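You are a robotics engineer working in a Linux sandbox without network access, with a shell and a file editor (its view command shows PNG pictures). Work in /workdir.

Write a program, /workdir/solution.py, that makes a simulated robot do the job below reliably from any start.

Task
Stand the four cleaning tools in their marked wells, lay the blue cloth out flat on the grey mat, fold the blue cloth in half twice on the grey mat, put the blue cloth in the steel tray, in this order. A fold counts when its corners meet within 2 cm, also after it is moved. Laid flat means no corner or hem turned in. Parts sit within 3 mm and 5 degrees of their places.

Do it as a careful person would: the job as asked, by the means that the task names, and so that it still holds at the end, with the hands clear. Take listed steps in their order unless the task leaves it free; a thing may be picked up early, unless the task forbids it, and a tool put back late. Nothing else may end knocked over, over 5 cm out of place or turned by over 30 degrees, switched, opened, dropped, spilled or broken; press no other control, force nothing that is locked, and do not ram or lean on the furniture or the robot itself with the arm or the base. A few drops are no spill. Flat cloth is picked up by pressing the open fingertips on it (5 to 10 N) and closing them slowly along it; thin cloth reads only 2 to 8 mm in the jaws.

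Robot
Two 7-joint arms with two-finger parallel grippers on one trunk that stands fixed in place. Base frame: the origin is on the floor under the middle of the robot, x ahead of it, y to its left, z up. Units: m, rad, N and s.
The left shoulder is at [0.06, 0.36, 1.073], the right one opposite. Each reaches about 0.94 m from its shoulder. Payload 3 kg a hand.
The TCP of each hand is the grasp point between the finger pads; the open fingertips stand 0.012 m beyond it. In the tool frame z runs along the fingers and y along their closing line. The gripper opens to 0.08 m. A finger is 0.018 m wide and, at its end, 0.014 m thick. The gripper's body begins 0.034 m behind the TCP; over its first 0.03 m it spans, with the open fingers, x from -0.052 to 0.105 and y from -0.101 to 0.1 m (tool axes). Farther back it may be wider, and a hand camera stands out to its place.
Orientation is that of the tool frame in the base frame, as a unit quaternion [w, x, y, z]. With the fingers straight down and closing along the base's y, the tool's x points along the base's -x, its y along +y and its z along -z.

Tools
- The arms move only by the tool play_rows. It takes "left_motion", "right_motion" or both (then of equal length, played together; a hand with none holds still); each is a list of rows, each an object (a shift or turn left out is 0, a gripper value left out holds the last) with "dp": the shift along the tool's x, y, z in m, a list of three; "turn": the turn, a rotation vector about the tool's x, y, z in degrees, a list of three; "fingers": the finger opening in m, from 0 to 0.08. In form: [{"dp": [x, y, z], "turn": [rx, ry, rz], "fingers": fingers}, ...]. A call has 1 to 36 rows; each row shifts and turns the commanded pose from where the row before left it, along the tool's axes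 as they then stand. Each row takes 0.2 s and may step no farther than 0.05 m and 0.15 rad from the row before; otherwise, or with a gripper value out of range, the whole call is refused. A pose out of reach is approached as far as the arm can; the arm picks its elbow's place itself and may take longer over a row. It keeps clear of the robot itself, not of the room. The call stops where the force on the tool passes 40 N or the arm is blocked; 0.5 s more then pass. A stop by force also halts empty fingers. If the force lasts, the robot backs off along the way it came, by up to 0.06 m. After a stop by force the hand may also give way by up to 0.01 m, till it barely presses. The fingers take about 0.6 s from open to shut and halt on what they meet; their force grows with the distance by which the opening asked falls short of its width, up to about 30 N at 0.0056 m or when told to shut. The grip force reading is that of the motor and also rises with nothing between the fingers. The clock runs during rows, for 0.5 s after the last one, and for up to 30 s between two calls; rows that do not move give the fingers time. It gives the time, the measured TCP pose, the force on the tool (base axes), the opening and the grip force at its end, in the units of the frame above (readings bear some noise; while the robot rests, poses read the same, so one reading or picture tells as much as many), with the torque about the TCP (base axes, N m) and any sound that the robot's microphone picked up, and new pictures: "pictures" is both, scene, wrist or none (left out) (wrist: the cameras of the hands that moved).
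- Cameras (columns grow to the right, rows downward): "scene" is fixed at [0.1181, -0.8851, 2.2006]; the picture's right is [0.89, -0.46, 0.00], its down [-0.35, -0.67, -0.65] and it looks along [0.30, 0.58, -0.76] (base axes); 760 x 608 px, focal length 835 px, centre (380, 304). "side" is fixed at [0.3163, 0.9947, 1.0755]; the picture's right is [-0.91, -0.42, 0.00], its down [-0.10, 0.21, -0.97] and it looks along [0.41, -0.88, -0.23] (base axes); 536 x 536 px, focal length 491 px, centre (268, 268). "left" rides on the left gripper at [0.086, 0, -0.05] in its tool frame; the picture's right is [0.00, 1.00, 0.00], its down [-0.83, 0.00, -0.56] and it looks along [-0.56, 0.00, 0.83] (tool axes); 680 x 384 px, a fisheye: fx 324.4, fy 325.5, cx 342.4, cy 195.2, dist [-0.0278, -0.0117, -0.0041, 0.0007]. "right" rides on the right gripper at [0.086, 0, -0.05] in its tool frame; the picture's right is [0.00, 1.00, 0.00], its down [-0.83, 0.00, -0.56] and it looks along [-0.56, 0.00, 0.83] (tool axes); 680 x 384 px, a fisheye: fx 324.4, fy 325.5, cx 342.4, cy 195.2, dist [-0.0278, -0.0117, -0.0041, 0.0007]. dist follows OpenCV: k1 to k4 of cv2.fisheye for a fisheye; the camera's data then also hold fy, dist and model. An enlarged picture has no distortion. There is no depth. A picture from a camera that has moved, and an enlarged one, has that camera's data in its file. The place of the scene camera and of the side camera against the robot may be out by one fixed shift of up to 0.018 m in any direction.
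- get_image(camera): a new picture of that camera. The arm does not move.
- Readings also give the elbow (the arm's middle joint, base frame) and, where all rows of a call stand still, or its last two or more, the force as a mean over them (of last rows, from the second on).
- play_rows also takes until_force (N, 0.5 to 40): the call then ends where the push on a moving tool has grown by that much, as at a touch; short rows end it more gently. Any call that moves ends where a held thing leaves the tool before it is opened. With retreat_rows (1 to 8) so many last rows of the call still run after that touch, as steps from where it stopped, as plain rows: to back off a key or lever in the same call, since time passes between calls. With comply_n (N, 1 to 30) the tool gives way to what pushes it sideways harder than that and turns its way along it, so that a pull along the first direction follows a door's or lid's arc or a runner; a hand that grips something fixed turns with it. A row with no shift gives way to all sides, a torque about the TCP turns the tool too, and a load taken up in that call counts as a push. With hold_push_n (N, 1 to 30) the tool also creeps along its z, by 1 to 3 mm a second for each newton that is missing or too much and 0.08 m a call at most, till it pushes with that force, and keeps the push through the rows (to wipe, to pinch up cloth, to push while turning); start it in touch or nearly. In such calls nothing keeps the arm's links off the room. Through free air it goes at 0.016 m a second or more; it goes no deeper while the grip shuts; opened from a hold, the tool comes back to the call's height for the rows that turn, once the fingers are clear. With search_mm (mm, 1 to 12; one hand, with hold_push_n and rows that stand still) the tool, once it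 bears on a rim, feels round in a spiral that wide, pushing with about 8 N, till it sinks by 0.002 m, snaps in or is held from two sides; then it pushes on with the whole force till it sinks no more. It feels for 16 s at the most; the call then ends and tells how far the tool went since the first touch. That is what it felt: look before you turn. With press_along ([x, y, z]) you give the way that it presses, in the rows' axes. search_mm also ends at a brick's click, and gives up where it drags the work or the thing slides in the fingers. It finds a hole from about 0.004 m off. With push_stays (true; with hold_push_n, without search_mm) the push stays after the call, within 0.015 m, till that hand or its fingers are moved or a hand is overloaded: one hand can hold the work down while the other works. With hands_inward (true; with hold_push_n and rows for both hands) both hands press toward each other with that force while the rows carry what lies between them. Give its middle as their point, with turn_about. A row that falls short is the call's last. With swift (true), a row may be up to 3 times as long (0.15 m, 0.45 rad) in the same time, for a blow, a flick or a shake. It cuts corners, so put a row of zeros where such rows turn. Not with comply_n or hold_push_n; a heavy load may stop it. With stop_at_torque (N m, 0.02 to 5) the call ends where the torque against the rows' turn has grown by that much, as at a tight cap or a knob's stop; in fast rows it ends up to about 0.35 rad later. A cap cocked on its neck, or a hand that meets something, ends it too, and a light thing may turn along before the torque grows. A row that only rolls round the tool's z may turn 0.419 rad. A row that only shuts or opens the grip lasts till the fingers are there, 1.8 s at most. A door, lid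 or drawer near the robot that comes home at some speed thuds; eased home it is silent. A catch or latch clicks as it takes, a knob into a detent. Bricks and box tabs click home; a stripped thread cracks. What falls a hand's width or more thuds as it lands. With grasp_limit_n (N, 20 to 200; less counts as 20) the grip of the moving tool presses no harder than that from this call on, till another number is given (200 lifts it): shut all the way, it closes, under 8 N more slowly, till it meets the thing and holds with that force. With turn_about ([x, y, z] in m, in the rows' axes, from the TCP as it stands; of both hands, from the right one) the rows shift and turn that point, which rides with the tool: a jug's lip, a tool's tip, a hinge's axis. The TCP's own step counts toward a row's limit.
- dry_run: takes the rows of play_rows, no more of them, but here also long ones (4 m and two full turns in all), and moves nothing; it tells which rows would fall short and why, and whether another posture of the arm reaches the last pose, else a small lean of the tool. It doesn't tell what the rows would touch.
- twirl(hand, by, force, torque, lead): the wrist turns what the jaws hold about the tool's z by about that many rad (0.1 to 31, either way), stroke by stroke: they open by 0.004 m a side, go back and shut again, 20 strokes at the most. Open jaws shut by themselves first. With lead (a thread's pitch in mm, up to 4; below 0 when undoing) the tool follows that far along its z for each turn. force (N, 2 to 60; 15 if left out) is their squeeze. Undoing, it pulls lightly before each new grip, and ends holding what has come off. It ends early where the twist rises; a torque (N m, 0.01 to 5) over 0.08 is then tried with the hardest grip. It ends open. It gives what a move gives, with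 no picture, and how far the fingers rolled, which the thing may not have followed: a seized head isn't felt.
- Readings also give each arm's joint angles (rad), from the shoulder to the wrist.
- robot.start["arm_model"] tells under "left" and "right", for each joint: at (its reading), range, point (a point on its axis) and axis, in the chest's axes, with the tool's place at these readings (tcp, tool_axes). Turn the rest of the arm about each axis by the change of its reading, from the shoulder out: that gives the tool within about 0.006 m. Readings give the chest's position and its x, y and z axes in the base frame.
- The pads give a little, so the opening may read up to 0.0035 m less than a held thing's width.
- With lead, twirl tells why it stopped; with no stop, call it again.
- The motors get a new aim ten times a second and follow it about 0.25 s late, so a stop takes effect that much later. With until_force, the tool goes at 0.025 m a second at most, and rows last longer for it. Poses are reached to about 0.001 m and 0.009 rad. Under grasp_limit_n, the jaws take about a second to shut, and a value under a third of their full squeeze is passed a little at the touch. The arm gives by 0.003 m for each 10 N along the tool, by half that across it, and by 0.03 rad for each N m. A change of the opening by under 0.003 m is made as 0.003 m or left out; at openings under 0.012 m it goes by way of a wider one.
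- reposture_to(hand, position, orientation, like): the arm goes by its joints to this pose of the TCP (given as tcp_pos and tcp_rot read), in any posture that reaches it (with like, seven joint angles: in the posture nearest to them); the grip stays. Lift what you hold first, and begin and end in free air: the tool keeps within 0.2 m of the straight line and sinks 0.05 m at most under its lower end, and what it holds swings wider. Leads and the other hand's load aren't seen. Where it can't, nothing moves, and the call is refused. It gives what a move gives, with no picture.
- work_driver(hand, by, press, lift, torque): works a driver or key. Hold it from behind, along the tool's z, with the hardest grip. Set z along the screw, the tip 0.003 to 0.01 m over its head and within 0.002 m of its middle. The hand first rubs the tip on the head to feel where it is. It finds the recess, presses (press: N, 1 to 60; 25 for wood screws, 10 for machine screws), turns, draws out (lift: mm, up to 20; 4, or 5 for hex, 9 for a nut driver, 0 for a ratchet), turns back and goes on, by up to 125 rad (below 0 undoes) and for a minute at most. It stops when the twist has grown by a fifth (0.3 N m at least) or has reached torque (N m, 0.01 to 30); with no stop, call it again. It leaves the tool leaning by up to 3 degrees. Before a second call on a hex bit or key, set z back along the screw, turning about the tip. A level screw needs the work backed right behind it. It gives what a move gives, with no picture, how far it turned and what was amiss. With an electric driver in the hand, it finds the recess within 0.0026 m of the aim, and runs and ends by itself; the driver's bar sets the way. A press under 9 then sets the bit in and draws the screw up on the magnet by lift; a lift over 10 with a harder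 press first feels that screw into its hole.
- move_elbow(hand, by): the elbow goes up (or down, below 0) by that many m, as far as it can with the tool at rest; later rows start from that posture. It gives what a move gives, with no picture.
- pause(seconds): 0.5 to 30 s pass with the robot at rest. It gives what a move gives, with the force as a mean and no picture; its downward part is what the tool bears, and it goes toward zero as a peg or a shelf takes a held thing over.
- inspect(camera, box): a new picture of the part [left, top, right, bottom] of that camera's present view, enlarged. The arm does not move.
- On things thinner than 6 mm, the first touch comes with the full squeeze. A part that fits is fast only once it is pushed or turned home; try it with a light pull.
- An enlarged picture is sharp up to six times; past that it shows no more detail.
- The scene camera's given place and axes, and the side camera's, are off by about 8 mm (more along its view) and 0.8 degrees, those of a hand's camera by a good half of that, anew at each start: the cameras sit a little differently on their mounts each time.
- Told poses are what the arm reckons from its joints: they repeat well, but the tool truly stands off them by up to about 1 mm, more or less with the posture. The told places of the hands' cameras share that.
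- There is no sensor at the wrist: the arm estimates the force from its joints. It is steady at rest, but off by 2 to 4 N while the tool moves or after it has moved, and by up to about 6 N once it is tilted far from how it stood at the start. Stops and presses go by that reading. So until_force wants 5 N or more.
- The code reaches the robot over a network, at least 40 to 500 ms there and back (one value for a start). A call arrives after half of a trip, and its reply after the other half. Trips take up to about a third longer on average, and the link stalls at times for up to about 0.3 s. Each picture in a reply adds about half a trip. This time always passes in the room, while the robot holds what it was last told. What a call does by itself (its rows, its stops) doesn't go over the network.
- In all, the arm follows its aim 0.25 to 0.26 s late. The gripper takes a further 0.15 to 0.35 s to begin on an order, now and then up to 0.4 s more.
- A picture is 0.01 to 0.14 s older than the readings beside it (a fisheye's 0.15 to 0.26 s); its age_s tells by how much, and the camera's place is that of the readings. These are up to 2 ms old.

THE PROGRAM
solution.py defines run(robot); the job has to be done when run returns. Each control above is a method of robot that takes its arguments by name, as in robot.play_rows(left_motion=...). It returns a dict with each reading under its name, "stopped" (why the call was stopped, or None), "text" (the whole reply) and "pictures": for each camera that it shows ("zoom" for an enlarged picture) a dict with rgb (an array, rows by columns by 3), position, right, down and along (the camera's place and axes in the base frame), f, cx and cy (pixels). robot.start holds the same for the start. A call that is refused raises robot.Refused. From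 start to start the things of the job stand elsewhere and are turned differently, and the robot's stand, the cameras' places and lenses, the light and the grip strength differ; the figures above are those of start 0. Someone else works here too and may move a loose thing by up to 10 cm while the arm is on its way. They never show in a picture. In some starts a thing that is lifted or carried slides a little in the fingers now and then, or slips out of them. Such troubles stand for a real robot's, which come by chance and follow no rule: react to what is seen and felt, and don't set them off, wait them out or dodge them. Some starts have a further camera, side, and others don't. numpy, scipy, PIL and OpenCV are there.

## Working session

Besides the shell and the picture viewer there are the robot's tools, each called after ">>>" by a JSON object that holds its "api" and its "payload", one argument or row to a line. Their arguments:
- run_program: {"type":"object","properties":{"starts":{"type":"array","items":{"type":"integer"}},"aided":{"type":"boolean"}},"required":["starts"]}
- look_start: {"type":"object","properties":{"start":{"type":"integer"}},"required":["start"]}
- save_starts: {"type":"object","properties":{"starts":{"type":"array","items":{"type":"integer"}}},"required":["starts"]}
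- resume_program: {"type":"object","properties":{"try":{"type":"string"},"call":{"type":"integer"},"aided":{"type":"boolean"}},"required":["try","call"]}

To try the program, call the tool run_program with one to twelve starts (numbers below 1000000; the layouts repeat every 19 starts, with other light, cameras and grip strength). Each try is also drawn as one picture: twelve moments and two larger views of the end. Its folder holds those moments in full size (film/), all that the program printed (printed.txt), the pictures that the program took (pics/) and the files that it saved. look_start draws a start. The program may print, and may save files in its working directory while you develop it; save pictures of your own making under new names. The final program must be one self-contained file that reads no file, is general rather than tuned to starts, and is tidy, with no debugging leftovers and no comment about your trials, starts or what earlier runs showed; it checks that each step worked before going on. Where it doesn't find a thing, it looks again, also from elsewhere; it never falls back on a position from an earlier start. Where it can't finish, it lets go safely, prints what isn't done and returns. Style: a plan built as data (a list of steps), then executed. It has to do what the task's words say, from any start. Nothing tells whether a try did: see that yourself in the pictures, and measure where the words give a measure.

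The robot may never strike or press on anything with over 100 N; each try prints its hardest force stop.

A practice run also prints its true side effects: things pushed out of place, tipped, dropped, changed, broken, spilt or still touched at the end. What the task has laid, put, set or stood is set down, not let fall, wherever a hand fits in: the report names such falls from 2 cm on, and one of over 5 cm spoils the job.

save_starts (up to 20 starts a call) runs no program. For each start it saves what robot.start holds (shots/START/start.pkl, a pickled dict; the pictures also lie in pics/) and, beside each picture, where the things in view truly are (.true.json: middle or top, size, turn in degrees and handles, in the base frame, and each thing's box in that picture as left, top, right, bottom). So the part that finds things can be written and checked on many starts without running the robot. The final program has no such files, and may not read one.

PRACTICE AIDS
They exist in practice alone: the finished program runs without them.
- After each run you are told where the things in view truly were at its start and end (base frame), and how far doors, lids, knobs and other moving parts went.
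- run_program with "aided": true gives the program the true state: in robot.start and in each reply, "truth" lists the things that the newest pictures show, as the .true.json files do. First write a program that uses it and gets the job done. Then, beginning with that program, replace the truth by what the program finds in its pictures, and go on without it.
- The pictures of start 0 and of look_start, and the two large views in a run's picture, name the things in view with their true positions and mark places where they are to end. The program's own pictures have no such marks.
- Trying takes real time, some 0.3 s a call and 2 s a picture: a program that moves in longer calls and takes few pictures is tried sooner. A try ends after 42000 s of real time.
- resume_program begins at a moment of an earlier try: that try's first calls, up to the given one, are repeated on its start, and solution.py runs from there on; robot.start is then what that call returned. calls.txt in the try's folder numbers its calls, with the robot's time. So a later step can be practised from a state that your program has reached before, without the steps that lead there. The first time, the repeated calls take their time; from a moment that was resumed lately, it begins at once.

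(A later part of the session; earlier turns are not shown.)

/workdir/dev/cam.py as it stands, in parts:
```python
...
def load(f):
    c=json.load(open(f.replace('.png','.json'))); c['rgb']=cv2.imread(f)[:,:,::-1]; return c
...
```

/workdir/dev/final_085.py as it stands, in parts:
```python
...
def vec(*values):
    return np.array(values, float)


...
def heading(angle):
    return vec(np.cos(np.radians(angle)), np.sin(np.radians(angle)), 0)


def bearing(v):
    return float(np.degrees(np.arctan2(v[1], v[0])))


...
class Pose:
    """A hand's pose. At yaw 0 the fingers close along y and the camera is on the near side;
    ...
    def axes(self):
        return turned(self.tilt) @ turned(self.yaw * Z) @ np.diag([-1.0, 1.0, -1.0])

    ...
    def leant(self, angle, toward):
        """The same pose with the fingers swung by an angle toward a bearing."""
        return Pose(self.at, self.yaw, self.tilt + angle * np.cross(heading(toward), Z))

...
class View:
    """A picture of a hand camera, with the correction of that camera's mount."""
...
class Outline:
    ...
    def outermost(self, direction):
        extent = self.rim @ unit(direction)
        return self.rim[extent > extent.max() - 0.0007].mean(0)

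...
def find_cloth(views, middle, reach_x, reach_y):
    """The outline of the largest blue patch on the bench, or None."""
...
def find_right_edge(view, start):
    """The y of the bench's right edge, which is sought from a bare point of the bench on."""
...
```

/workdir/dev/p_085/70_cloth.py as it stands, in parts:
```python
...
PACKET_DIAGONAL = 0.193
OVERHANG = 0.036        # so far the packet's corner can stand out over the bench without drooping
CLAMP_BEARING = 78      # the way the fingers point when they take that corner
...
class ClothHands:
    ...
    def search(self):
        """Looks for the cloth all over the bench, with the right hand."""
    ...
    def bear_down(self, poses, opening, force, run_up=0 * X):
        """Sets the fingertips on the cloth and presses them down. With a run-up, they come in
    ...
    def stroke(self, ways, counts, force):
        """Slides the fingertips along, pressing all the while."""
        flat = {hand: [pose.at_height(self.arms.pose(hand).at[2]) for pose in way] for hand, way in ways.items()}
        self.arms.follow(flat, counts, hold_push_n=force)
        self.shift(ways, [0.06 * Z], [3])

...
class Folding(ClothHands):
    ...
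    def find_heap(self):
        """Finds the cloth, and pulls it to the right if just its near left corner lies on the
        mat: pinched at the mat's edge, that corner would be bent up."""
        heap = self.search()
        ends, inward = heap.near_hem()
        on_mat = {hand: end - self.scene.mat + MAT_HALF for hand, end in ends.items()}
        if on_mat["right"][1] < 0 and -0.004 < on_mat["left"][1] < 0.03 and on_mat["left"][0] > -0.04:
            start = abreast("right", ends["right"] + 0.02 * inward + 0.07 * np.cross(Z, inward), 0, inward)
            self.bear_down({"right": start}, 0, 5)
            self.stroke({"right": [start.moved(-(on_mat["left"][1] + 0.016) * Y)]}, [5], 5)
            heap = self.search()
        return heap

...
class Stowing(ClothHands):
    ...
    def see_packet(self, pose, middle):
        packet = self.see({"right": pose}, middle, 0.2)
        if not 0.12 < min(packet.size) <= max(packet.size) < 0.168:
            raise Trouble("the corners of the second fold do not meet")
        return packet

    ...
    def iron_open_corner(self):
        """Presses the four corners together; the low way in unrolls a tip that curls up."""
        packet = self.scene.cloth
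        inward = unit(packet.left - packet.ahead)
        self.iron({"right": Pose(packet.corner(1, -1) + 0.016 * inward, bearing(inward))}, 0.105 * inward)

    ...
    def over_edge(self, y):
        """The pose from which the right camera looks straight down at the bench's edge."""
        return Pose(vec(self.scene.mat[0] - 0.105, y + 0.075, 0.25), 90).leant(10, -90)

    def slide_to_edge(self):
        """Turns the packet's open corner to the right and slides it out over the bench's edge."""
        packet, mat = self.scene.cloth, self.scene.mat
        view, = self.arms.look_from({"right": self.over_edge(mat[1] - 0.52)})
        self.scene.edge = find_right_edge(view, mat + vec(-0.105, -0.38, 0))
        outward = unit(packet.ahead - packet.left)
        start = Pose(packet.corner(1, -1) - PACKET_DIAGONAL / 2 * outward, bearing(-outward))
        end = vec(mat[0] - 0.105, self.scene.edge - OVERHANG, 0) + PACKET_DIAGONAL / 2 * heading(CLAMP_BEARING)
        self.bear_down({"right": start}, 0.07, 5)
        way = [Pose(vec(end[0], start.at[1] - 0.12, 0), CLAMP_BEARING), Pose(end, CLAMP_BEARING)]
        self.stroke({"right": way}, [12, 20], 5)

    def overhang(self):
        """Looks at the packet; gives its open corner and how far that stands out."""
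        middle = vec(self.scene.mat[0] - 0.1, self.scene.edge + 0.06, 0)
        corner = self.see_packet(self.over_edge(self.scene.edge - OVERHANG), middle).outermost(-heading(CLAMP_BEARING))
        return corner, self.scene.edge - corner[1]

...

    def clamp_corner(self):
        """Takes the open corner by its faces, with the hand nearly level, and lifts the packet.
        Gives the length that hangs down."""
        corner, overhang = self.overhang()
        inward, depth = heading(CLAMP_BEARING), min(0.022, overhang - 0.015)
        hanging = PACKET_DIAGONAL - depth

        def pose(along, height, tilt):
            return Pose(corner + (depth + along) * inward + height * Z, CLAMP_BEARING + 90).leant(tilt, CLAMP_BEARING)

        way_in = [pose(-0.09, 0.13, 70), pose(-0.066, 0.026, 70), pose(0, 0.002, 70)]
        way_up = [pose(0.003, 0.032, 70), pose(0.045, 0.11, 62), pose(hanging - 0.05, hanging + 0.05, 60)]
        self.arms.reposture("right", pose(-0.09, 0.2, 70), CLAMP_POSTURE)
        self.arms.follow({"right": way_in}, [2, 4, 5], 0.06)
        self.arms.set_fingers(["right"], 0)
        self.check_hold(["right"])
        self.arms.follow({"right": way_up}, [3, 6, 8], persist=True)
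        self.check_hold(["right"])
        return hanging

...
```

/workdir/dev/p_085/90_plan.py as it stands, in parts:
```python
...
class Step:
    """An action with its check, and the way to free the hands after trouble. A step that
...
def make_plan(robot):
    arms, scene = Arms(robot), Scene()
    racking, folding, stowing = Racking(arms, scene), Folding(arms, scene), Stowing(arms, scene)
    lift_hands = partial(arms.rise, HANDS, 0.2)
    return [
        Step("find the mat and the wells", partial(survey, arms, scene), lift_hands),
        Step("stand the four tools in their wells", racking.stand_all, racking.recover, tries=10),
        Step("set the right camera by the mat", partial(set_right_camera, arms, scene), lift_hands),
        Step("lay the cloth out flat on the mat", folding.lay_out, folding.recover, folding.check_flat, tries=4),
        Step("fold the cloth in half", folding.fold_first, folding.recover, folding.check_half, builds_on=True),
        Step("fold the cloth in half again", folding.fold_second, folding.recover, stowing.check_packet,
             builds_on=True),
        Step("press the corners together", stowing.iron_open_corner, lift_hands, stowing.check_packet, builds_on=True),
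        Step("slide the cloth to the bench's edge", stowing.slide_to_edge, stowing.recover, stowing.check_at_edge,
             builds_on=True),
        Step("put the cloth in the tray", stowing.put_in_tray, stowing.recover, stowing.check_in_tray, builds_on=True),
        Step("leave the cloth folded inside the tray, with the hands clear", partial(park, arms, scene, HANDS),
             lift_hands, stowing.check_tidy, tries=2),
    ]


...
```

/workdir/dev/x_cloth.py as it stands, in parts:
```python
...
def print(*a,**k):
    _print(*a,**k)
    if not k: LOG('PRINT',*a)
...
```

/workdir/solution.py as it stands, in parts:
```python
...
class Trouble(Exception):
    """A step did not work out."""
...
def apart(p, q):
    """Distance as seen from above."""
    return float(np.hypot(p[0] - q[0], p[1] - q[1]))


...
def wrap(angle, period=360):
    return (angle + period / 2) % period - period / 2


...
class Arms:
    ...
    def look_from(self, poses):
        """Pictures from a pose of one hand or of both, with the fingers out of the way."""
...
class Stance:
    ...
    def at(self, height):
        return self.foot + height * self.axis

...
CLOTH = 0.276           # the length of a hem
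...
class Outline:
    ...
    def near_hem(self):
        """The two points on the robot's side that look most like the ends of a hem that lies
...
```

```bash
cd /workdir && cat > dev/edg.py <<'E'
import sys,glob,json,cv2,numpy as np,importlib.util
spec=importlib.util.spec_from_file_location('s','dev/final_085.py'); s=importlib.util.module_from_spec(spec); spec.loader.exec_module(s)
class A: pass
def view(f,bench=None):
    p=json.load(open(f)); p={k:(np.array(v) if isinstance(v,list) and k!='dist' else v) for k,v in p.items()}
    p['rgb']=cv2.imread(f[:-4]+'png')[...,::-1]
    pose=s.Pose(s.vec(0,0,0.25),90).leant(10,-90)
    off=pose.axes@s.CAMERA
    a=A(); a.mount={'right':np.zeros(6)}; a.grey={'right':np.full(3,140.,'f4')}
    a.bench_height=p['position'][2]-0.25-off[2]; a.pose=lambda h:pose
    v=s.View(a,'right',p); v.tcp=p['position']-off-a.bench_height*s.Z
    return v
for run in sorted(glob.glob('runs/076_*')+glob.glob('runs/085_*')+sum([glob.glob('runs/'+a+'_*') for a in sys.argv[1:]],[])):
    fs=[f for f in sorted(glob.glob(run+'/pics/*_right.json')) if (lambda p:abs(p['right'][0]+1)<.01 and abs(p['along'][1]-.41)<.03)(json.load(open(f)))]
    if len(fs)<2: print(run,'few'); continue
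    v0,v1=view(fs[0]),view(fs[1])
    matx=v0.tcp[0]+0.105; maty=v0.tcp[1]-0.075+0.52
    # grey from the bench
    e0=s.find_right_edge(v0,s.vec(matx-0.105,maty-0.38,0))
    told=v1.tcp[1]-0.075+0.036
    try: e1=s.find_right_edge(v1,s.vec(matx+0.07,maty-0.47,0))
    except Exception: e1=np.nan
    c=s.find_cloth([v1],s.vec(matx-0.1,told+0.06,0),.2,.2)
    k=c.outermost(-s.heading(78))
    print(run[5:],fs[0][-14:-11],fs[1][-14:-11],'bench %.3f mat %.3f %.3f'%(v0.arms.bench_height,matx,maty),'edge-mat told %.4f e0 %.4f e1 %.4f'%(told-maty,e0-maty,e1-maty),'overhang %.1f'%((told-k[1])*1e3),'cornerx %.1f'%((k[0]-matx+.105)*1e3),'mid %.1f'%((c.middle[1]-told)*1e3),'size',np.round(np.array(c.size)*1e3), 'turn %.1f'%s.bearing(c.ahead))
E
python3 dev/edg.py
```

```text
Traceback (most recent call last):
  File "/workdir/dev/edg.py", line 2, in <module>
    spec=importlib.util.spec_from_file_location('s','dev/final_085.py'); s=importlib.util.module_from_spec(spec); spec.loader.exec_module(s)
                                                                                                                  ~~~~~~~~~~~~~~~~~~~~~~~^^^
  File "/workdir/dev/final_085.py", line 743, in <module>
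    @dataclass
     ^^^^^^^^^
AttributeError: 'NoneType' object has no attribute '__dict__'. Did you mean: '__dir__'?
```

```bash
cd /workdir && sed -i "2s/.*/sys.path.insert(0,'dev'); import final_085 as s/" dev/edg.py && python3 dev/edg.py
```

```text
076_start200 212 221 bench 0.741 mat 0.718 0.066 edge-mat told -0.5356 e0 -0.5425 e1 -0.5460 overhang 39.0 cornerx 0.2 mid 48.6 size [151. 147.] turn 31.9
076_start201 224 232 bench 0.742 mat 0.668 0.116 edge-mat told -0.5336 e0 -0.5410 e1 -0.5490 overhang 40.6 cornerx 3.0 mid 50.1 size [148. 147.] turn 34.1
076_start202 216 224 bench 0.738 mat 0.571 0.115 edge-mat told -0.5340 e0 -0.5300 e1 -0.5445 overhang 27.9 cornerx 3.8 mid 60.9 size [145. 143.] turn 34.9
076_start203 211 220 bench 0.740 mat 0.717 0.066 edge-mat told -0.5361 e0 -0.5335 e1 -0.5460 overhang 33.5 cornerx 7.8 mid 54.1 size [147. 142.] turn 32.3
076_start204 207 216 bench 0.741 mat 0.618 0.166 edge-mat told -0.5329 e0 -0.5345 e1 -0.5425 overhang 34.2 cornerx 9.0 mid 54.0 size [146. 142.] turn 33.9
076_start205 208 217 bench 0.738 mat 0.670 0.115 edge-mat told -0.5319 e0 -0.5370 e1 -0.5450 overhang 35.0 cornerx -3.0 mid 54.0 size [147. 146.] turn 31.3
076_start206 226 234 bench 0.741 mat 0.666 0.067 edge-mat told -0.5334 e0 -0.5375 e1 -0.5450 overhang 37.6 cornerx -5.4 mid 51.9 size [150. 144.] turn 33.3
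076_start207 212 220 bench 0.739 mat 0.666 0.114 edge-mat told -0.5340 e0 -0.5270 e1 -0.5390 overhang 27.0 cornerx 10.2 mid 63.7 size [146. 144.] turn 32.8
076_start208 226 236 bench 0.742 mat 0.568 0.067 edge-mat told -0.5373 e0 -0.5265 e1 -0.5470 overhang 32.6 cornerx -1.8 mid 57.2 size [146. 144.] turn 33.1
076_start209 210 219 bench 0.741 mat 0.717 0.166 edge-mat told -0.5350 e0 -0.5310 e1 -0.5430 overhang 30.2 cornerx -1.0 mid 58.0 size [146. 141.] turn 33.7
076_start210 203 212 bench 0.742 mat 0.668 0.216 edge-mat told -0.5355 e0 -0.5345 e1 -0.5450 overhang 31.1 cornerx 3.0 mid 55.5 size [143. 143.] turn 34.3
076_start211 207 215 bench 0.739 mat 0.720 0.065 edge-mat told -0.5337 e0 -0.5285 e1 -0.5425 overhang 27.1 cornerx 3.8 mid 59.9 size [142. 144.] turn 35.5
085_start212 229 237 bench 0.738 mat 0.721 0.166 edge-mat told -0.5356 e0 -0.5390 e1 -0.5465 overhang 37.4 cornerx -2.6 mid 53.7 size [145. 147.] turn 32.4
085_start213 211 219 bench 0.742 mat 0.716 0.065 edge-mat told -0.5346 e0 -0.5400 e1 -0.5470 overhang 36.7 cornerx -0.2 mid 52.1 size [148. 146.] turn 31.8
085_start214 223 232 bench 0.742 mat 0.568 0.116 edge-mat told -0.5333 e0 -0.5355 e1 -0.5420 overhang 32.6 cornerx -1.4 mid 59.0 size [152. 148.] turn 33.1
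085_start215 210 219 bench 0.738 mat 0.766 0.116 edge-mat told -0.5347 e0 -0.5360 e1 -0.5445 overhang 32.8 cornerx 7.4 mid 61.0 size [151. 149.] turn 33.7
085_start216 206 215 bench 0.740 mat 0.617 0.066 edge-mat told -0.5340 e0 -0.5355 e1 -0.5445 overhang 34.2 cornerx 3.8 mid 54.1 size [137. 142.] turn 33.1
085_start217 212 223 bench 0.741 mat 0.621 0.064 edge-mat told -0.5345 e0 -0.5390 e1 -0.5470 overhang 38.2 cornerx 0.6 mid 49.8 size [147. 145.] turn 32.4
085_start218 214 224 bench 0.740 mat 0.667 0.166 edge-mat told -0.5347 e0 -0.5340 e1 -0.5445 overhang 16.8 cornerx 9.4 mid 77.5 size [146. 149.] turn 40.2
085_start219 208 216 bench 0.739 mat 0.715 0.066 edge-mat told -0.5341 e0 -0.5360 e1 -0.5430 overhang 35.1 cornerx 1.4 mid 57.2 size [148. 148.] turn 32.9
085_start220 218 226 bench 0.742 mat 0.668 0.117 edge-mat told -0.5362 e0 -0.5375 e1 -0.5495 overhang 34.2 cornerx 2.2 mid 54.0 size [148. 147.] turn 33.1
085_start221 209 218 bench 0.739 mat 0.566 0.115 edge-mat told -0.5312 e0 -0.5345 e1 -0.5405 overhang 33.5 cornerx -1.8 mid 55.8 size [145. 144.] turn 31.2
085_start222 210 218 bench 0.742 mat 0.719 0.066 edge-mat told -0.5345 e0 -0.5345 e1 -0.5435 overhang 32.6 cornerx 2.2 mid 59.5 size [148. 147.] turn 31.5
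085_start223 208 216 bench 0.740 mat 0.618 0.166 edge-mat told -0.5347 e0 -0.5380 e1 -0.5455 overhang 35.8 cornerx 7.4 mid 53.4 size [147. 143.] turn 33.0
```

```bash
cd /workdir && cat dev/p/40_survey.py dev/smoke.py dev/x_log.py dev/x_cloth.py; grep -n "class Scene" -A32 dev/p/*.py | cut -d- -f3- | head -60
```

```text
# ---------------------------------------------------------------------------- the survey

OVERVIEWS = (Pose(vec(0.5, 0.18, 0.41), 0), Pose(vec(0.4, 0.1, 0.45), 0), Pose(vec(0.6, 0.25, 0.41), 0))
MAT_VIEWS = {   # from the middle of the mat
    "left": (Pose(vec(0, 0.14, 0.28), -175).leant(25, 0), Pose(vec(-0.03, 0.2, 0.26), -90).leant(20, 90),
             Pose(vec(-0.06, 0.2, 0.2), -10).leant(20, 170), Pose(vec(-0.1, 0.1, 0.26), 0),
             Pose(vec(-0.04, 0.16, 0.26), 80)),
    "right": (Pose(vec(0, -0.1, 0.28), 190).leant(25, 20), Pose(vec(-0.08, -0.16, 0.24), 90).leant(20, -90),
              Pose(vec(-0.1, -0.06, 0.24), -40), Pose(vec(-0.14, -0.14, 0.26), 0)),
}
PARKED = {"left": Pose(vec(-0.2, 0.3, 0.28), -45), "right": Pose(vec(-0.15, -0.42, 0.28), 45)}


@dataclass
class Scene:
    """What is known of the bench."""
    mat: np.ndarray = None
    leaflet: np.ndarray = None
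    wells: dict = field(default_factory=dict)
    stances: dict = field(default_factory=dict)
    cloth: "Outline" = None
    tray: tuple = None          # its middle and its turn
    edge: float = None          # the y of the bench's right edge

    def obstacles(self, but=None):
        rims = [well + (tool.foot_radius + 0.0045) * heading(angle) + height * Z
                for tool, well in self.wells.items() for angle in range(0, 360, 30) for height in (0.01, WELL_RIM)]
        tools = [tool.surface(stance) for tool, stance in self.stances.items() if tool is not but]
        return np.concatenate([self.leaflet, rims, *tools])


def look_round(arms, hand, mat, poses):
    return [view for pose in poses for view in arms.look_from({hand: pose.moved(mat)})]


def survey(arms, scene):
    """Finds the mat, sets the left camera right by it, and finds the wells and the leaflet."""
    arms.rise(HANDS, 0.36)
    arms.move({"right": Pose(vec(0.4, -0.36, 0.38), 0)})
    for pose in OVERVIEWS:
        mat = find_mat(arms.look_from({"left": pose}))
        if mat is not None:
            break
    else:
        raise Trouble("the mat is not to be seen")
    views = look_round(arms, "left", mat, MAT_VIEWS["left"])
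    scene.mat = calibrate(arms, "left", views, mat, 0.03)
    scene.leaflet = find_leaflet(views, scene.mat)
    for tool in TOOLS:
        scene.wells[tool], clearness = find_well(views, tool, scene.mat + 0.26 * Y, (0.18, 0.07), 0.0005)
        if clearness < 0.15:
            raise Trouble(f"the well of the {tool.name} is not to be seen")


def park(arms, scene, hands):
    arms.rise(hands, 0.16)
    arms.move({hand: PARKED[hand].moved(scene.mat) for hand in hands}, 0.048)


def set_right_camera(arms, scene):
    park(arms, scene, ["left"])
    calibrate(arms, "right", look_round(arms, "right", scene.mat, MAT_VIEWS["right"][::-1]), scene.mat, 0.0007)
"""runs solution.py against a kinematic dummy that draws a flat scene"""
import pickle,os,sys,numpy as np,cv2
from scipy.spatial.transform import Rotation as Rot
os.makedirs('/tmp/smoke',exist_ok=True); os.chdir('/tmp/smoke')
G={}; exec(compile(open('/workdir/solution.py').read(),'solution.py','exec'),G)
S=pickle.load(open('/workdir/shots/0/start.pkl','rb')); m=np.array([.718,.165,0])
def sq(c,a,b,t=0):
    R=Rot.from_rotvec([0,0,t],degrees=True).as_matrix(); return [m+c+R@np.array([i*a,j*b,0]) for i,j in((1,1),(1,-1),(-1,-1),(-1,1))]
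V=lambda x,y:np.array([x,y,0.])
SH={'lay':sq(V(-.1,-.33),.08,.135),'flat':sq(V(-.025,-.026),.137,.137),'half':sq(V(-.1,-.026),.071,.137),'packet':sq(V(-.1,-.095),.071,.071),
    'edge':sq(V(-.085,-.535-.036+.098),.071,.071,33),'tray':sq(V(.145,-.325),.071,.071)}
class Rb:
    class Refused(Exception): pass
    def __init__(s):
        s.start=dict(S); s.o=dict(S); s.state='lay'; s.t=0; s.n=0
    def pic(s,h):
        w,x,y,z=s.o[h+'_tcp_rot']; R=Rot.from_quat([x,y,z,w]).as_matrix(); p=dict(S['pictures'][h])
        p.update(position=s.o[h+'_tcp_pos']+R@[.086,0,-.05],right=R@[0,1,0],down=R@[-.829,0,-.559],along=R@[-.559,0,.829])
        a=G['Arms'].__new__(G['Arms']); a.mount={h:np.zeros(6)}; a.bench_height=.74; v=G['View'].__new__(G['View']); v.arms,v.hand,v.picture,v.tool_axes=a,h,p,R
        im=np.zeros((384,680,3),np.uint8); im[:]=(150,120,70)
        P=v.points(np.dstack(np.meshgrid(np.arange(680.),np.arange(384.))),0.002); up=v.rays(np.dstack(np.meshgrid(np.arange(680.),np.arange(384.))))[...,2]>0
        def fill(q,c):
            k=~up
            for i in range(4): e=q[(i+1)%4]-q[i]; d=P-q[i]; k=k&(e[0]*d[...,1]-e[1]*d[...,0]<0)
            im[k]=c
        fill(sq(V(.1,0),.33,.535),(60,60,62)); fill(sq(V(0,0),.18,.175),(140,140,140)); fill(sq(V(.145,-.325),.112,.112),(170,150,110)); fill(SH[s.state],(60,100,185))
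        p['rgb']=im; return p
    def reposture_to(s,hand,position,orientation,like):
        o=s.o=dict(s.o); o[hand+'_tcp_pos']=np.array(position); o[hand+'_tcp_rot']=np.array(orientation); o['stopped']=None; o['pictures']={}; return o
    def play_rows(s,pictures='none',**k):
        s.n+=1; o=s.o=dict(s.o); hs=[h for h in('left','right') if h+'_motion' in k]
        assert len({len(k[h+'_motion']) for h in hs})==1
        for h in hs:
            w,x,y,z=o[h+'_tcp_rot']; R=Rot.from_quat([x,y,z,w]); p=np.array(o[h+'_tcp_pos']); assert 0<len(k[h+'_motion'])<=36
            for r in k[h+'_motion']:
                dp=np.array(r.get('dp',[0,0,0])); tn=np.array(r.get('turn',[0,0,0])); assert np.linalg.norm(dp)<=.05 and np.linalg.norm(tn)<=8.59,r
                p=p+R.apply(dp); R=R*Rot.from_rotvec(tn,degrees=True)
                if 'fingers' in r: assert 0<=r['fingers']<=.08; o[h+'_opening']=max(.002,r['fingers'])
            x,y,z,w=R.as_quat(); o[h+'_tcp_rot']=np.array([w,x,y,z]); o[h+'_tcp_pos']=p; o[h+'_force']=np.array([0,0,k.get('hold_push_n',0)])
        o['time_s']+=.5+.2*len(k[hs[0]+'_motion']); o['stopped']=None; o['text']=''
        o['pictures']={h:s.pic(h) for h in hs} if pictures!='none' else {}
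        return o
R=Rb()
def sv(arms,scene):
    scene.mat=m; scene.leaflet=np.array([[2.,2,2]])
    for t,x in zip(G['TOOLS'],(.1075,.0335,-.034,-.0955)): scene.wells[t]=m+V(x,.23); scene.stances[t]=G['Stance'](m+[x,.23,.006],np.array([0,0,1.]))
G['survey']=sv
def after(c,n,st):
    f=getattr(G[c],n)
    def g(s,*a): r=f(s,*a); R.state=st if c!='Folding' or n!='draw_over_mat' else {'lay':'flat','flat':'half'}[R.state]; return r
    setattr(G[c],n,g)
after('Folding','draw_over_mat',0); after('Folding','fold_second','packet'); after('Stowing','slide_to_edge','edge'); after('Stowing','put_in_tray','tray')
if len(sys.argv)>1: G['run']=G.get('_run',G['run']); np.seterr(all='raise')
G['run'](R); print(R.n,'calls',round(R.o['time_s']),'s')
if os.path.exists('log.txt') and 'Traceback' in open('log.txt').read(): print(open('log.txt').read()[-1200:])
import pickle,traceback,functools
np.set_printoptions(precision=4,suppress=True,linewidth=200)
_L=open('log.txt','w'); _J=open('joints.txt','w'); _A=[]; _V=[]; _N=[0]
def LOG(*a): print(f"[{_N[0]} {_A[0].reply['time_s']:.0f}s]" if _A else '',*a,file=_L,flush=True)
def _f(x):
    if isinstance(x,Tool): return x.name
    if isinstance(x,Pose): return f'P({x.at} y{x.yaw:.0f} t{x.tilt[:2].round(1)})'
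    if isinstance(x,Stance): return f'S({x.foot} {np.round(x.axis,3)})' if x.foot.ndim==1 else 'Ss'
    if isinstance(x,View): return f'V{x.n}'
    if isinstance(x,(tuple,list)): return '('+', '.join(_f(y) for y in x[:6])+')'
    if isinstance(x,dict): return '{'+', '.join(f'{_f(k)}:{_f(y)}' for k,y in x.items())+'}'
    if isinstance(x,(float,np.floating)): return f'{x:.4f}'
    if isinstance(x,np.ndarray): return str(x) if x.size<9 else 'arr'
    if isinstance(x,(str,int,bool,np.bool_)) or x is None: return str(x)
    return '.'
def TRUTH(name):
    return _T.get(name)
_T={}
class _R:
    def __init__(s,r): s.r=r; s.start=r.start; s.Refused=r.Refused; s.t(r.start)
    def t(s,o):
        for t in o.get('truth') or []: _T[t['name']]=t
    def __getattr__(s,n):
        f=getattr(s.r,n)
        def g(**k):
            _N[0]+=1; o=f(**k); s.t(o)
            if 'left_joint angles' in o: _J.write(f"{_N[0]} {n} {np.round(o['left_joint angles'],2).tolist()} {np.round(o['right_joint angles'],2).tolist()}\n"); _J.flush()
            if o.get('stopped'): LOG('   STOP',o['stopped'][:110])
            for l in o['text'].split('\n'):
                if 'sound' in l.lower() or 'short' in l or 'reach' in l or 'heard' in l: LOG('   TEXT',l[:200])
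            return o
        return g
def watch(owner,*names):
    for n in names:
        f=owner[n] if isinstance(owner,dict) else getattr(owner,n)
        def mk(f,n):
            @functools.wraps(f)
            def g(*a,**k):
                try: r=f(*a,**k)
                except Trouble as e: LOG(n,_f(a),'TROUBLE',e); raise
                x=''
                for t in a:
                    if isinstance(t,Tool) and TRUTH(t.name): x=f" | true {TRUTH(t.name)['centre']} tilt {TRUTH(t.name).get('tilt')}"
                LOG(n,_f([y for y in a if _f(y)!='.']),'->',_f(r),x); return r
            return g
        if isinstance(owner,dict): owner[n]=mk(f,n)
        else: setattr(owner,n,mk(f,n))
_vi=View.__init__
def _vinit(s,arms,hand,picture):
    _vi(s,arms,hand,picture); s.n=_N[0]
    _V.append(dict(n=s.n,hand=hand,pic={k:v for k,v in picture.items() if k!='rgb'},axes=s.tool_axes,at=arms.pose(hand).at,yaw=arms.pose(hand).yaw,mount=dict(arms.mount),grey=dict(arms.grey),bench=arms.bench_height,opening=arms.opening(hand),truth=dict(_T)))
View.__init__=_vinit
_ai=Arms.__init__
def _ainit(s,robot): _ai(s,_R(robot)); _A.append(s)
Arms.__init__=_ainit
def guarded(f,*a):
    try: f(*a)
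    except Exception as e: LOG(traceback.format_exc()); print('EXC',repr(e))
    pickle.dump(_V,open('views.pkl','wb'))
def TC():
    t=TRUTH('blue cloth'); return np.array(t['own_corners'])-[0,0,0.74] if t else np.zeros((4,3))
def mm(x): return np.round(np.array(x)*1e3,1).tolist()
def gap(C,pairs): return mm([np.linalg.norm(C[a]-C[b]) for a,b in pairs])
_f0=_f
def _f(x):
    if isinstance(x,Outline): return f'O(mid {x.middle[:2]} turn {bearing(x.ahead):.1f} size {mm(x.size)} area {x.area/CLOTH**2:.3f} whole {x.whole})'
    return _f0(x)
def _note(s,*v):
    C=TC(); LOG('NOTE',_f(v),'| true',mm(C)); _S.append((v[0],_N[0],C,s.scene.cloth.rim.astype('f4'),s.scene.mat,[x for x in v[1:] if not isinstance(x,Outline)])); pickle.dump(_S,open('notes.pkl','wb'))
_S=[]
import inspect
_see=ClothHands.see
def _seew(s,*a,**k):
    r=_see(s,*a,**k); names=[f.function for f in inspect.stack()[1:5]]
    kind=next((k for n,k in (('check_flat','flat'),('check_half','half'),('see_packet','packet'),('check_in_tray','packet')) if n in names),None)
    if kind: _note(s,kind,*([r.is_full_square(),round(r.area/CLOTH**2,3)] if kind=='flat' else []))
    return r
ClothHands.see=_seew
_fc=find_cloth
def find_cloth(v,*a):
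    r=_fc(v,*a); C=TC()
    LOG('find_cloth',_f(v),_f(r),'| true corners to rim',mm([r.inside(c) for c in C]) if r else None,'sides',gap(C,[(0,1),(1,2),(2,3),(3,0)]),'diag',gap(C,[(0,2),(1,3)]),'z',mm(C[:,2])); return r
_nh=Outline.near_hem
def _near(s):
    e,n=_nh(s); C=TC(); LOG('   hem',mm([min((c-e[h] for c in C),key=np.linalg.norm) for h in HANDS])); return e,n
Outline.near_hem=_near
_p=ClothHands.pinch
def _pinch(s,g,*a,**k):
    _p(s,g,*a,**k); LOG('   pinched',[(s.arms.opening(h),round(s.arms.pose(h).at[2],4)) for h in g])
ClothHands.pinch=_pinch
watch(globals(),'find_tray','find_right_edge')
watch(Stowing,'clamp_corner')
_mp=make_plan
def make_plan(robot):
    P=_mp(robot)
    for st in P:
        def mk(st,f):
            def g(): LOG('=====',st.goal); return f()
            return g
        st.action=mk(st,st.action)
    return [st for st in P if not any(k in st.goal for k in SKIP)]
SKIP=[]
_print=print
def print(*a,**k):
    _print(*a,**k)
    if not k: LOG('PRINT',*a)
_run=run
def run(robot):
    guarded(_run,robot); C=TC()
    if C.any(): print('END gap',max(gap(C,itertools.combinations(range(4),2))))
watch(Folding,'off_middle')
dev/p/40_survey.py:15:class Scene:
    """What is known of the bench."""
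    mat: np.ndarray = None
    leaflet: np.ndarray = None
    wells: dict = field(default_factory=dict)
    stances: dict = field(default_factory=dict)
    cloth: "Outline" = None
    tray: tuple = None          # its middle and its turn
    edge: float = None          # the y of the bench's right edge

    def obstacles(self, but=None):
        rims = [well + (tool.foot_radius + 0.0045) * heading(angle) + height * Z
                for tool, well in self.wells.items() for angle in range(0, 360, 30) for height in (0.01, WELL_RIM)]
        tools = [tool.surface(stance) for tool, stance in self.stances.items() if tool is not but]
        return np.concatenate([self.leaflet, rims, *tools])


def look_round(arms, hand, mat, poses):
    return [view for pose in poses for view in arms.look_from({hand: pose.moved(mat)})]


def survey(arms, scene):
    """Finds the mat, sets the left camera right by it, and finds the wells and the leaflet."""
    arms.rise(HANDS, 0.36)
    arms.move({"right": Pose(vec(0.4, -0.36, 0.38), 0)})
    for pose in OVERVIEWS:
        mat = find_mat(arms.look_from({"left": pose}))
        if mat is not None:
            break
    else:
        raise Trouble("the mat is not to be seen")
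    views = look_round(arms, "left", mat, MAT_VIEWS["left"])
    scene.mat = calibrate(arms, "left", views, mat, 0.03)
```

```bash
cd /workdir && grep -h "find_cloth" runs/0[4-7]*/log.txt 2>/dev/null | grep -o "area [0-9.]* whole True" | awk '{print int($2*20)/20}' | sort -n | uniq -c
python3 - <<'E'
p='/workdir/dev/p/70_cloth.py'; s=open(p).read()
a=s.index('    def slide_to_edge(self):'); b=s.index('    def clamp_corner(self):')
s=s[:a]+'''    def slide_out(self):
        """Presses on the packet's middle, turns its open corner to the right, and slides that
        out over the bench's edge."""
        packet, start_of_edge = self.scene.cloth, vec(self.scene.mat[0] - 0.105, self.scene.edge, 0)
        outward = heading(OPEN_CORNER + wrap(bearing(packet.ahead) + 45 - OPEN_CORNER, 90))
        start = Pose(packet.outermost(outward) - PACKET_DIAGONAL / 2 * outward, bearing(-outward))
        end = start_of_edge - OVERHANG * Y + PACKET_DIAGONAL / 2 * heading(CLAMP_BEARING)
        way = [Pose(end + 0.69 * (start.at[1] - end[1]) * Y, CLAMP_BEARING), Pose(end, CLAMP_BEARING)]
        length = apart(start.at, end)
        self.bear_down({"right": start}, 0.07, 5)
        self.stroke({"right": way}, [3 + int(length / 0.04), 2 + int(length / 0.021)], 5)

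    def slide_to_edge(self):
        view, = self.arms.look_from({"right": self.over_edge(self.scene.mat[1] - 0.52)})
        self.scene.edge = find_right_edge(view, self.scene.mat + vec(-0.105, -0.38, 0))
        self.slide_out()

    def check_near_edge(self):
        self.see_packet(self.over_edge(self.scene.edge - OVERHANG),
                        vec(self.scene.mat[0] - 0.1, self.scene.edge + 0.06, 0))

    def overhang(self):
        """The open corner of the packet as last seen, and how far it stands out."""
        corner = self.scene.cloth.outermost(-heading(CLAMP_BEARING))
        return corner, self.scene.edge - corner[1]

    def is_at_edge(self):
        corner, overhang = self.overhang()
        return 0.027 < overhang < 0.05 and abs(corner[0] - self.scene.mat[0] + 0.105) < 0.03

    def set_overhang(self):
        if not self.is_at_edge():
            self.slide_out()

    def check_at_edge(self):
        self.check_near_edge()
        if not self.is_at_edge():
            raise Trouble("the cloth's corner does not stand out over the bench as it should")

'''+s[b:]
s=s.replace('''        corner, overhang = self.overhang()
        inward, depth''','''        self.check_at_edge()
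        corner, overhang = self.overhang()
        inward, depth''')
s=s.replace('''OVERHANG = 0.036 ''','''OPEN_CORNER = -75       # within 45 degrees of where the packet's open corner points, on the mat and at the edge
SLIDE_LANE = -0.105     # the packet is slid to the bench's edge this far ahead of the mat's middle
OVERHANG = 0.036 ''')
s=s.replace('''packet, start_of_edge = self.scene.cloth, vec(self.scene.mat[0] - 0.105, self.scene.edge, 0)''','packet = self.scene.cloth')
s=s.replace('''end = start_of_edge - OVERHANG * Y + PACKET''','''end = self.corner_place() + PACKET''')
s=s.replace('''    def slide_out(self):''','''    def corner_place(self):
        """Where the packet's open corner is to be taken."""
        return vec(self.scene.mat[0] + SLIDE_LANE, self.scene.edge - OVERHANG, 0)

    def slide_out(self):''')
s=s.replace('vec(self.scene.mat[0] - 0.105, y + 0.075','vec(self.scene.mat[0] + SLIDE_LANE, y + 0.075').replace('vec(-0.105, -0.38, 0)','vec(SLIDE_LANE, -0.38, 0)')
s=s.replace('''        self.see_packet(self.over_edge(self.scene.edge - OVERHANG),
                        vec(self.scene.mat[0] - 0.1, self.scene.edge + 0.06, 0))''','''        self.see_packet(self.over_edge(self.corner_place()[1]), self.corner_place() + PACKET_DIAGONAL / 2 * Y)''')
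s=s.replace('abs(corner[0] - self.scene.mat[0] + 0.105) < 0.03','apart(corner, self.corner_place()) < 0.035')
s=s.replace('''        heap = self.search()
        ends, inward = heap.near_hem()
        on_mat''','''        heap = self.search()
        if heap.area < 0.36 * CLOTH ** 2:
            raise Trouble("the cloth lies in too many layers to be taken by a hem")
        ends, inward = heap.near_hem()
        on_mat''')
open(p,'w').write(s)
p='/workdir/dev/p/90_plan.py'; s=open(p).read()
s=s.replace('''stowing.recover, stowing.check_at_edge,
             builds_on=True),
''','''stowing.recover, stowing.check_near_edge,
             builds_on=True),
        Step("let its open corner stand out there", stowing.set_overhang, stowing.recover, stowing.check_at_edge,
             tries=5, builds_on=True),
''')
open(p,'w').write(s)
E
dev/build.sh && python3 dev/smoke.py && awk 'length>120' solution.py; diff dev/final_085.py solution.py
```

```text
      8 0.2
    265 0.25
      7 0.3
     56 0.45
    155 0.5
      3 0.55
     13 0.6
    107 0.65
     12 0.7
      2 0.75
      2 0.8
     26 0.85
     97 0.9
    286 0.95
1698 lines
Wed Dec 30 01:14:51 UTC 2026
The job is done.
103 calls 194 s
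1232a1233,1234
> OPEN_CORNER = -75       # within 45 degrees of where the packet's open corner points, on the mat and at the edge
> SLIDE_LANE = -0.105     # the packet is slid to the bench's edge this far ahead of the mat's middle
1368a1371,1372
>         if heap.area < 0.36 * CLOTH ** 2:
>             raise Trouble("the cloth lies in too many layers to be taken by a hem")
1527c1531
<         return Pose(vec(self.scene.mat[0] - 0.105, y + 0.075, 0.25), 90).leant(10, -90)
---
>         return Pose(vec(self.scene.mat[0] + SLIDE_LANE, y + 0.075, 0.25), 90).leant(10, -90)
1529,1536c1533,1545
<     def slide_to_edge(self):
<         """Turns the packet's open corner to the right and slides it out over the bench's edge."""
<         packet, mat = self.scene.cloth, self.scene.mat
<         view, = self.arms.look_from({"right": self.over_edge(mat[1] - 0.52)})
<         self.scene.edge = find_right_edge(view, mat + vec(-0.105, -0.38, 0))
<         outward = unit(packet.ahead - packet.left)
<         start = Pose(packet.corner(1, -1) - PACKET_DIAGONAL / 2 * outward, bearing(-outward))
<         end = vec(mat[0] - 0.105, self.scene.edge - OVERHANG, 0) + PACKET_DIAGONAL / 2 * heading(CLAMP_BEARING)
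---
>     def corner_place(self):
>         """Where the packet's open corner is to be taken."""
>         return vec(self.scene.mat[0] + SLIDE_LANE, self.scene.edge - OVERHANG, 0)
> 
>     def slide_out(self):
>         """Presses on the packet's middle, turns its open corner to the right, and slides that
>         out over the bench's edge."""
>         packet = self.scene.cloth
>         outward = heading(OPEN_CORNER + wrap(bearing(packet.ahead) + 45 - OPEN_CORNER, 90))
>         start = Pose(packet.outermost(outward) - PACKET_DIAGONAL / 2 * outward, bearing(-outward))
>         end = self.corner_place() + PACKET_DIAGONAL / 2 * heading(CLAMP_BEARING)
>         way = [Pose(end + 0.69 * (start.at[1] - end[1]) * Y, CLAMP_BEARING), Pose(end, CLAMP_BEARING)]
>         length = apart(start.at, end)
1538,1539c1547,1555
<         way = [Pose(vec(end[0], start.at[1] - 0.12, 0), CLAMP_BEARING), Pose(end, CLAMP_BEARING)]
<         self.stroke({"right": way}, [12, 20], 5)
---
>         self.stroke({"right": way}, [3 + int(length / 0.04), 2 + int(length / 0.021)], 5)
> 
>     def slide_to_edge(self):
>         view, = self.arms.look_from({"right": self.over_edge(self.scene.mat[1] - 0.52)})
>         self.scene.edge = find_right_edge(view, self.scene.mat + vec(SLIDE_LANE, -0.38, 0))
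>         self.slide_out()
> 
>     def check_near_edge(self):
>         self.see_packet(self.over_edge(self.corner_place()[1]), self.corner_place() + PACKET_DIAGONAL / 2 * Y)
1542,1544c1558,1559
<         """Looks at the packet; gives its open corner and how far that stands out."""
<         middle = vec(self.scene.mat[0] - 0.1, self.scene.edge + 0.06, 0)
<         corner = self.see_packet(self.over_edge(self.scene.edge - OVERHANG), middle).outermost(-heading(CLAMP_BEARING))
---
>         """The open corner of the packet as last seen, and how far it stands out."""
>         corner = self.scene.cloth.outermost(-heading(CLAMP_BEARING))
1546a1562,1569
>     def is_at_edge(self):
>         corner, overhang = self.overhang()
>         return 0.027 < overhang < 0.05 and apart(corner, self.corner_place()) < 0.035
> 
>     def set_overhang(self):
>         if not self.is_at_edge():
>             self.slide_out()
> 
1548c1571,1572
<         if not 0.027 < self.overhang()[1] < 0.05:
---
>         self.check_near_edge()
>         if not self.is_at_edge():
1553a1578
>         self.check_at_edge()
1638c1663
<         Step("slide the cloth to the bench's edge", stowing.slide_to_edge, stowing.recover, stowing.check_at_edge,
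---
>         Step("slide the cloth to the bench's edge", stowing.slide_to_edge, stowing.recover, stowing.check_near_edge,
1639a1665,1666
>         Step("let its open corner stand out there", stowing.set_overhang, stowing.recover, stowing.check_at_edge,
>              tries=5, builds_on=True),
```

```bash
cd /workdir && python3 - <<'E'
p='/workdir/dev/p/70_cloth.py'; s=open(p).read()
s=s.replace('''        self.check_at_edge()
        corner, overhang = self.overhang()
        inward, depth''','''        self.check_near_edge()
        corner, overhang = self.overhang()
        inward, depth''')
open(p,'w').write(s)
E
dev/build.sh && python3 dev/smoke.py && cp solution.py dev/final_086.py && echo "watch(Stowing,'overhang')" >> dev/x_cloth.py && dev/build.sh dev/x_log.py dev/x_cloth.py && python3 dev/smoke.py
```

```text
1698 lines
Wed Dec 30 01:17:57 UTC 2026
The job is done.
103 calls 194 s
1814 lines
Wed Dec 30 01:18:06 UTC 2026
The job is done.
103 calls 194 s
```

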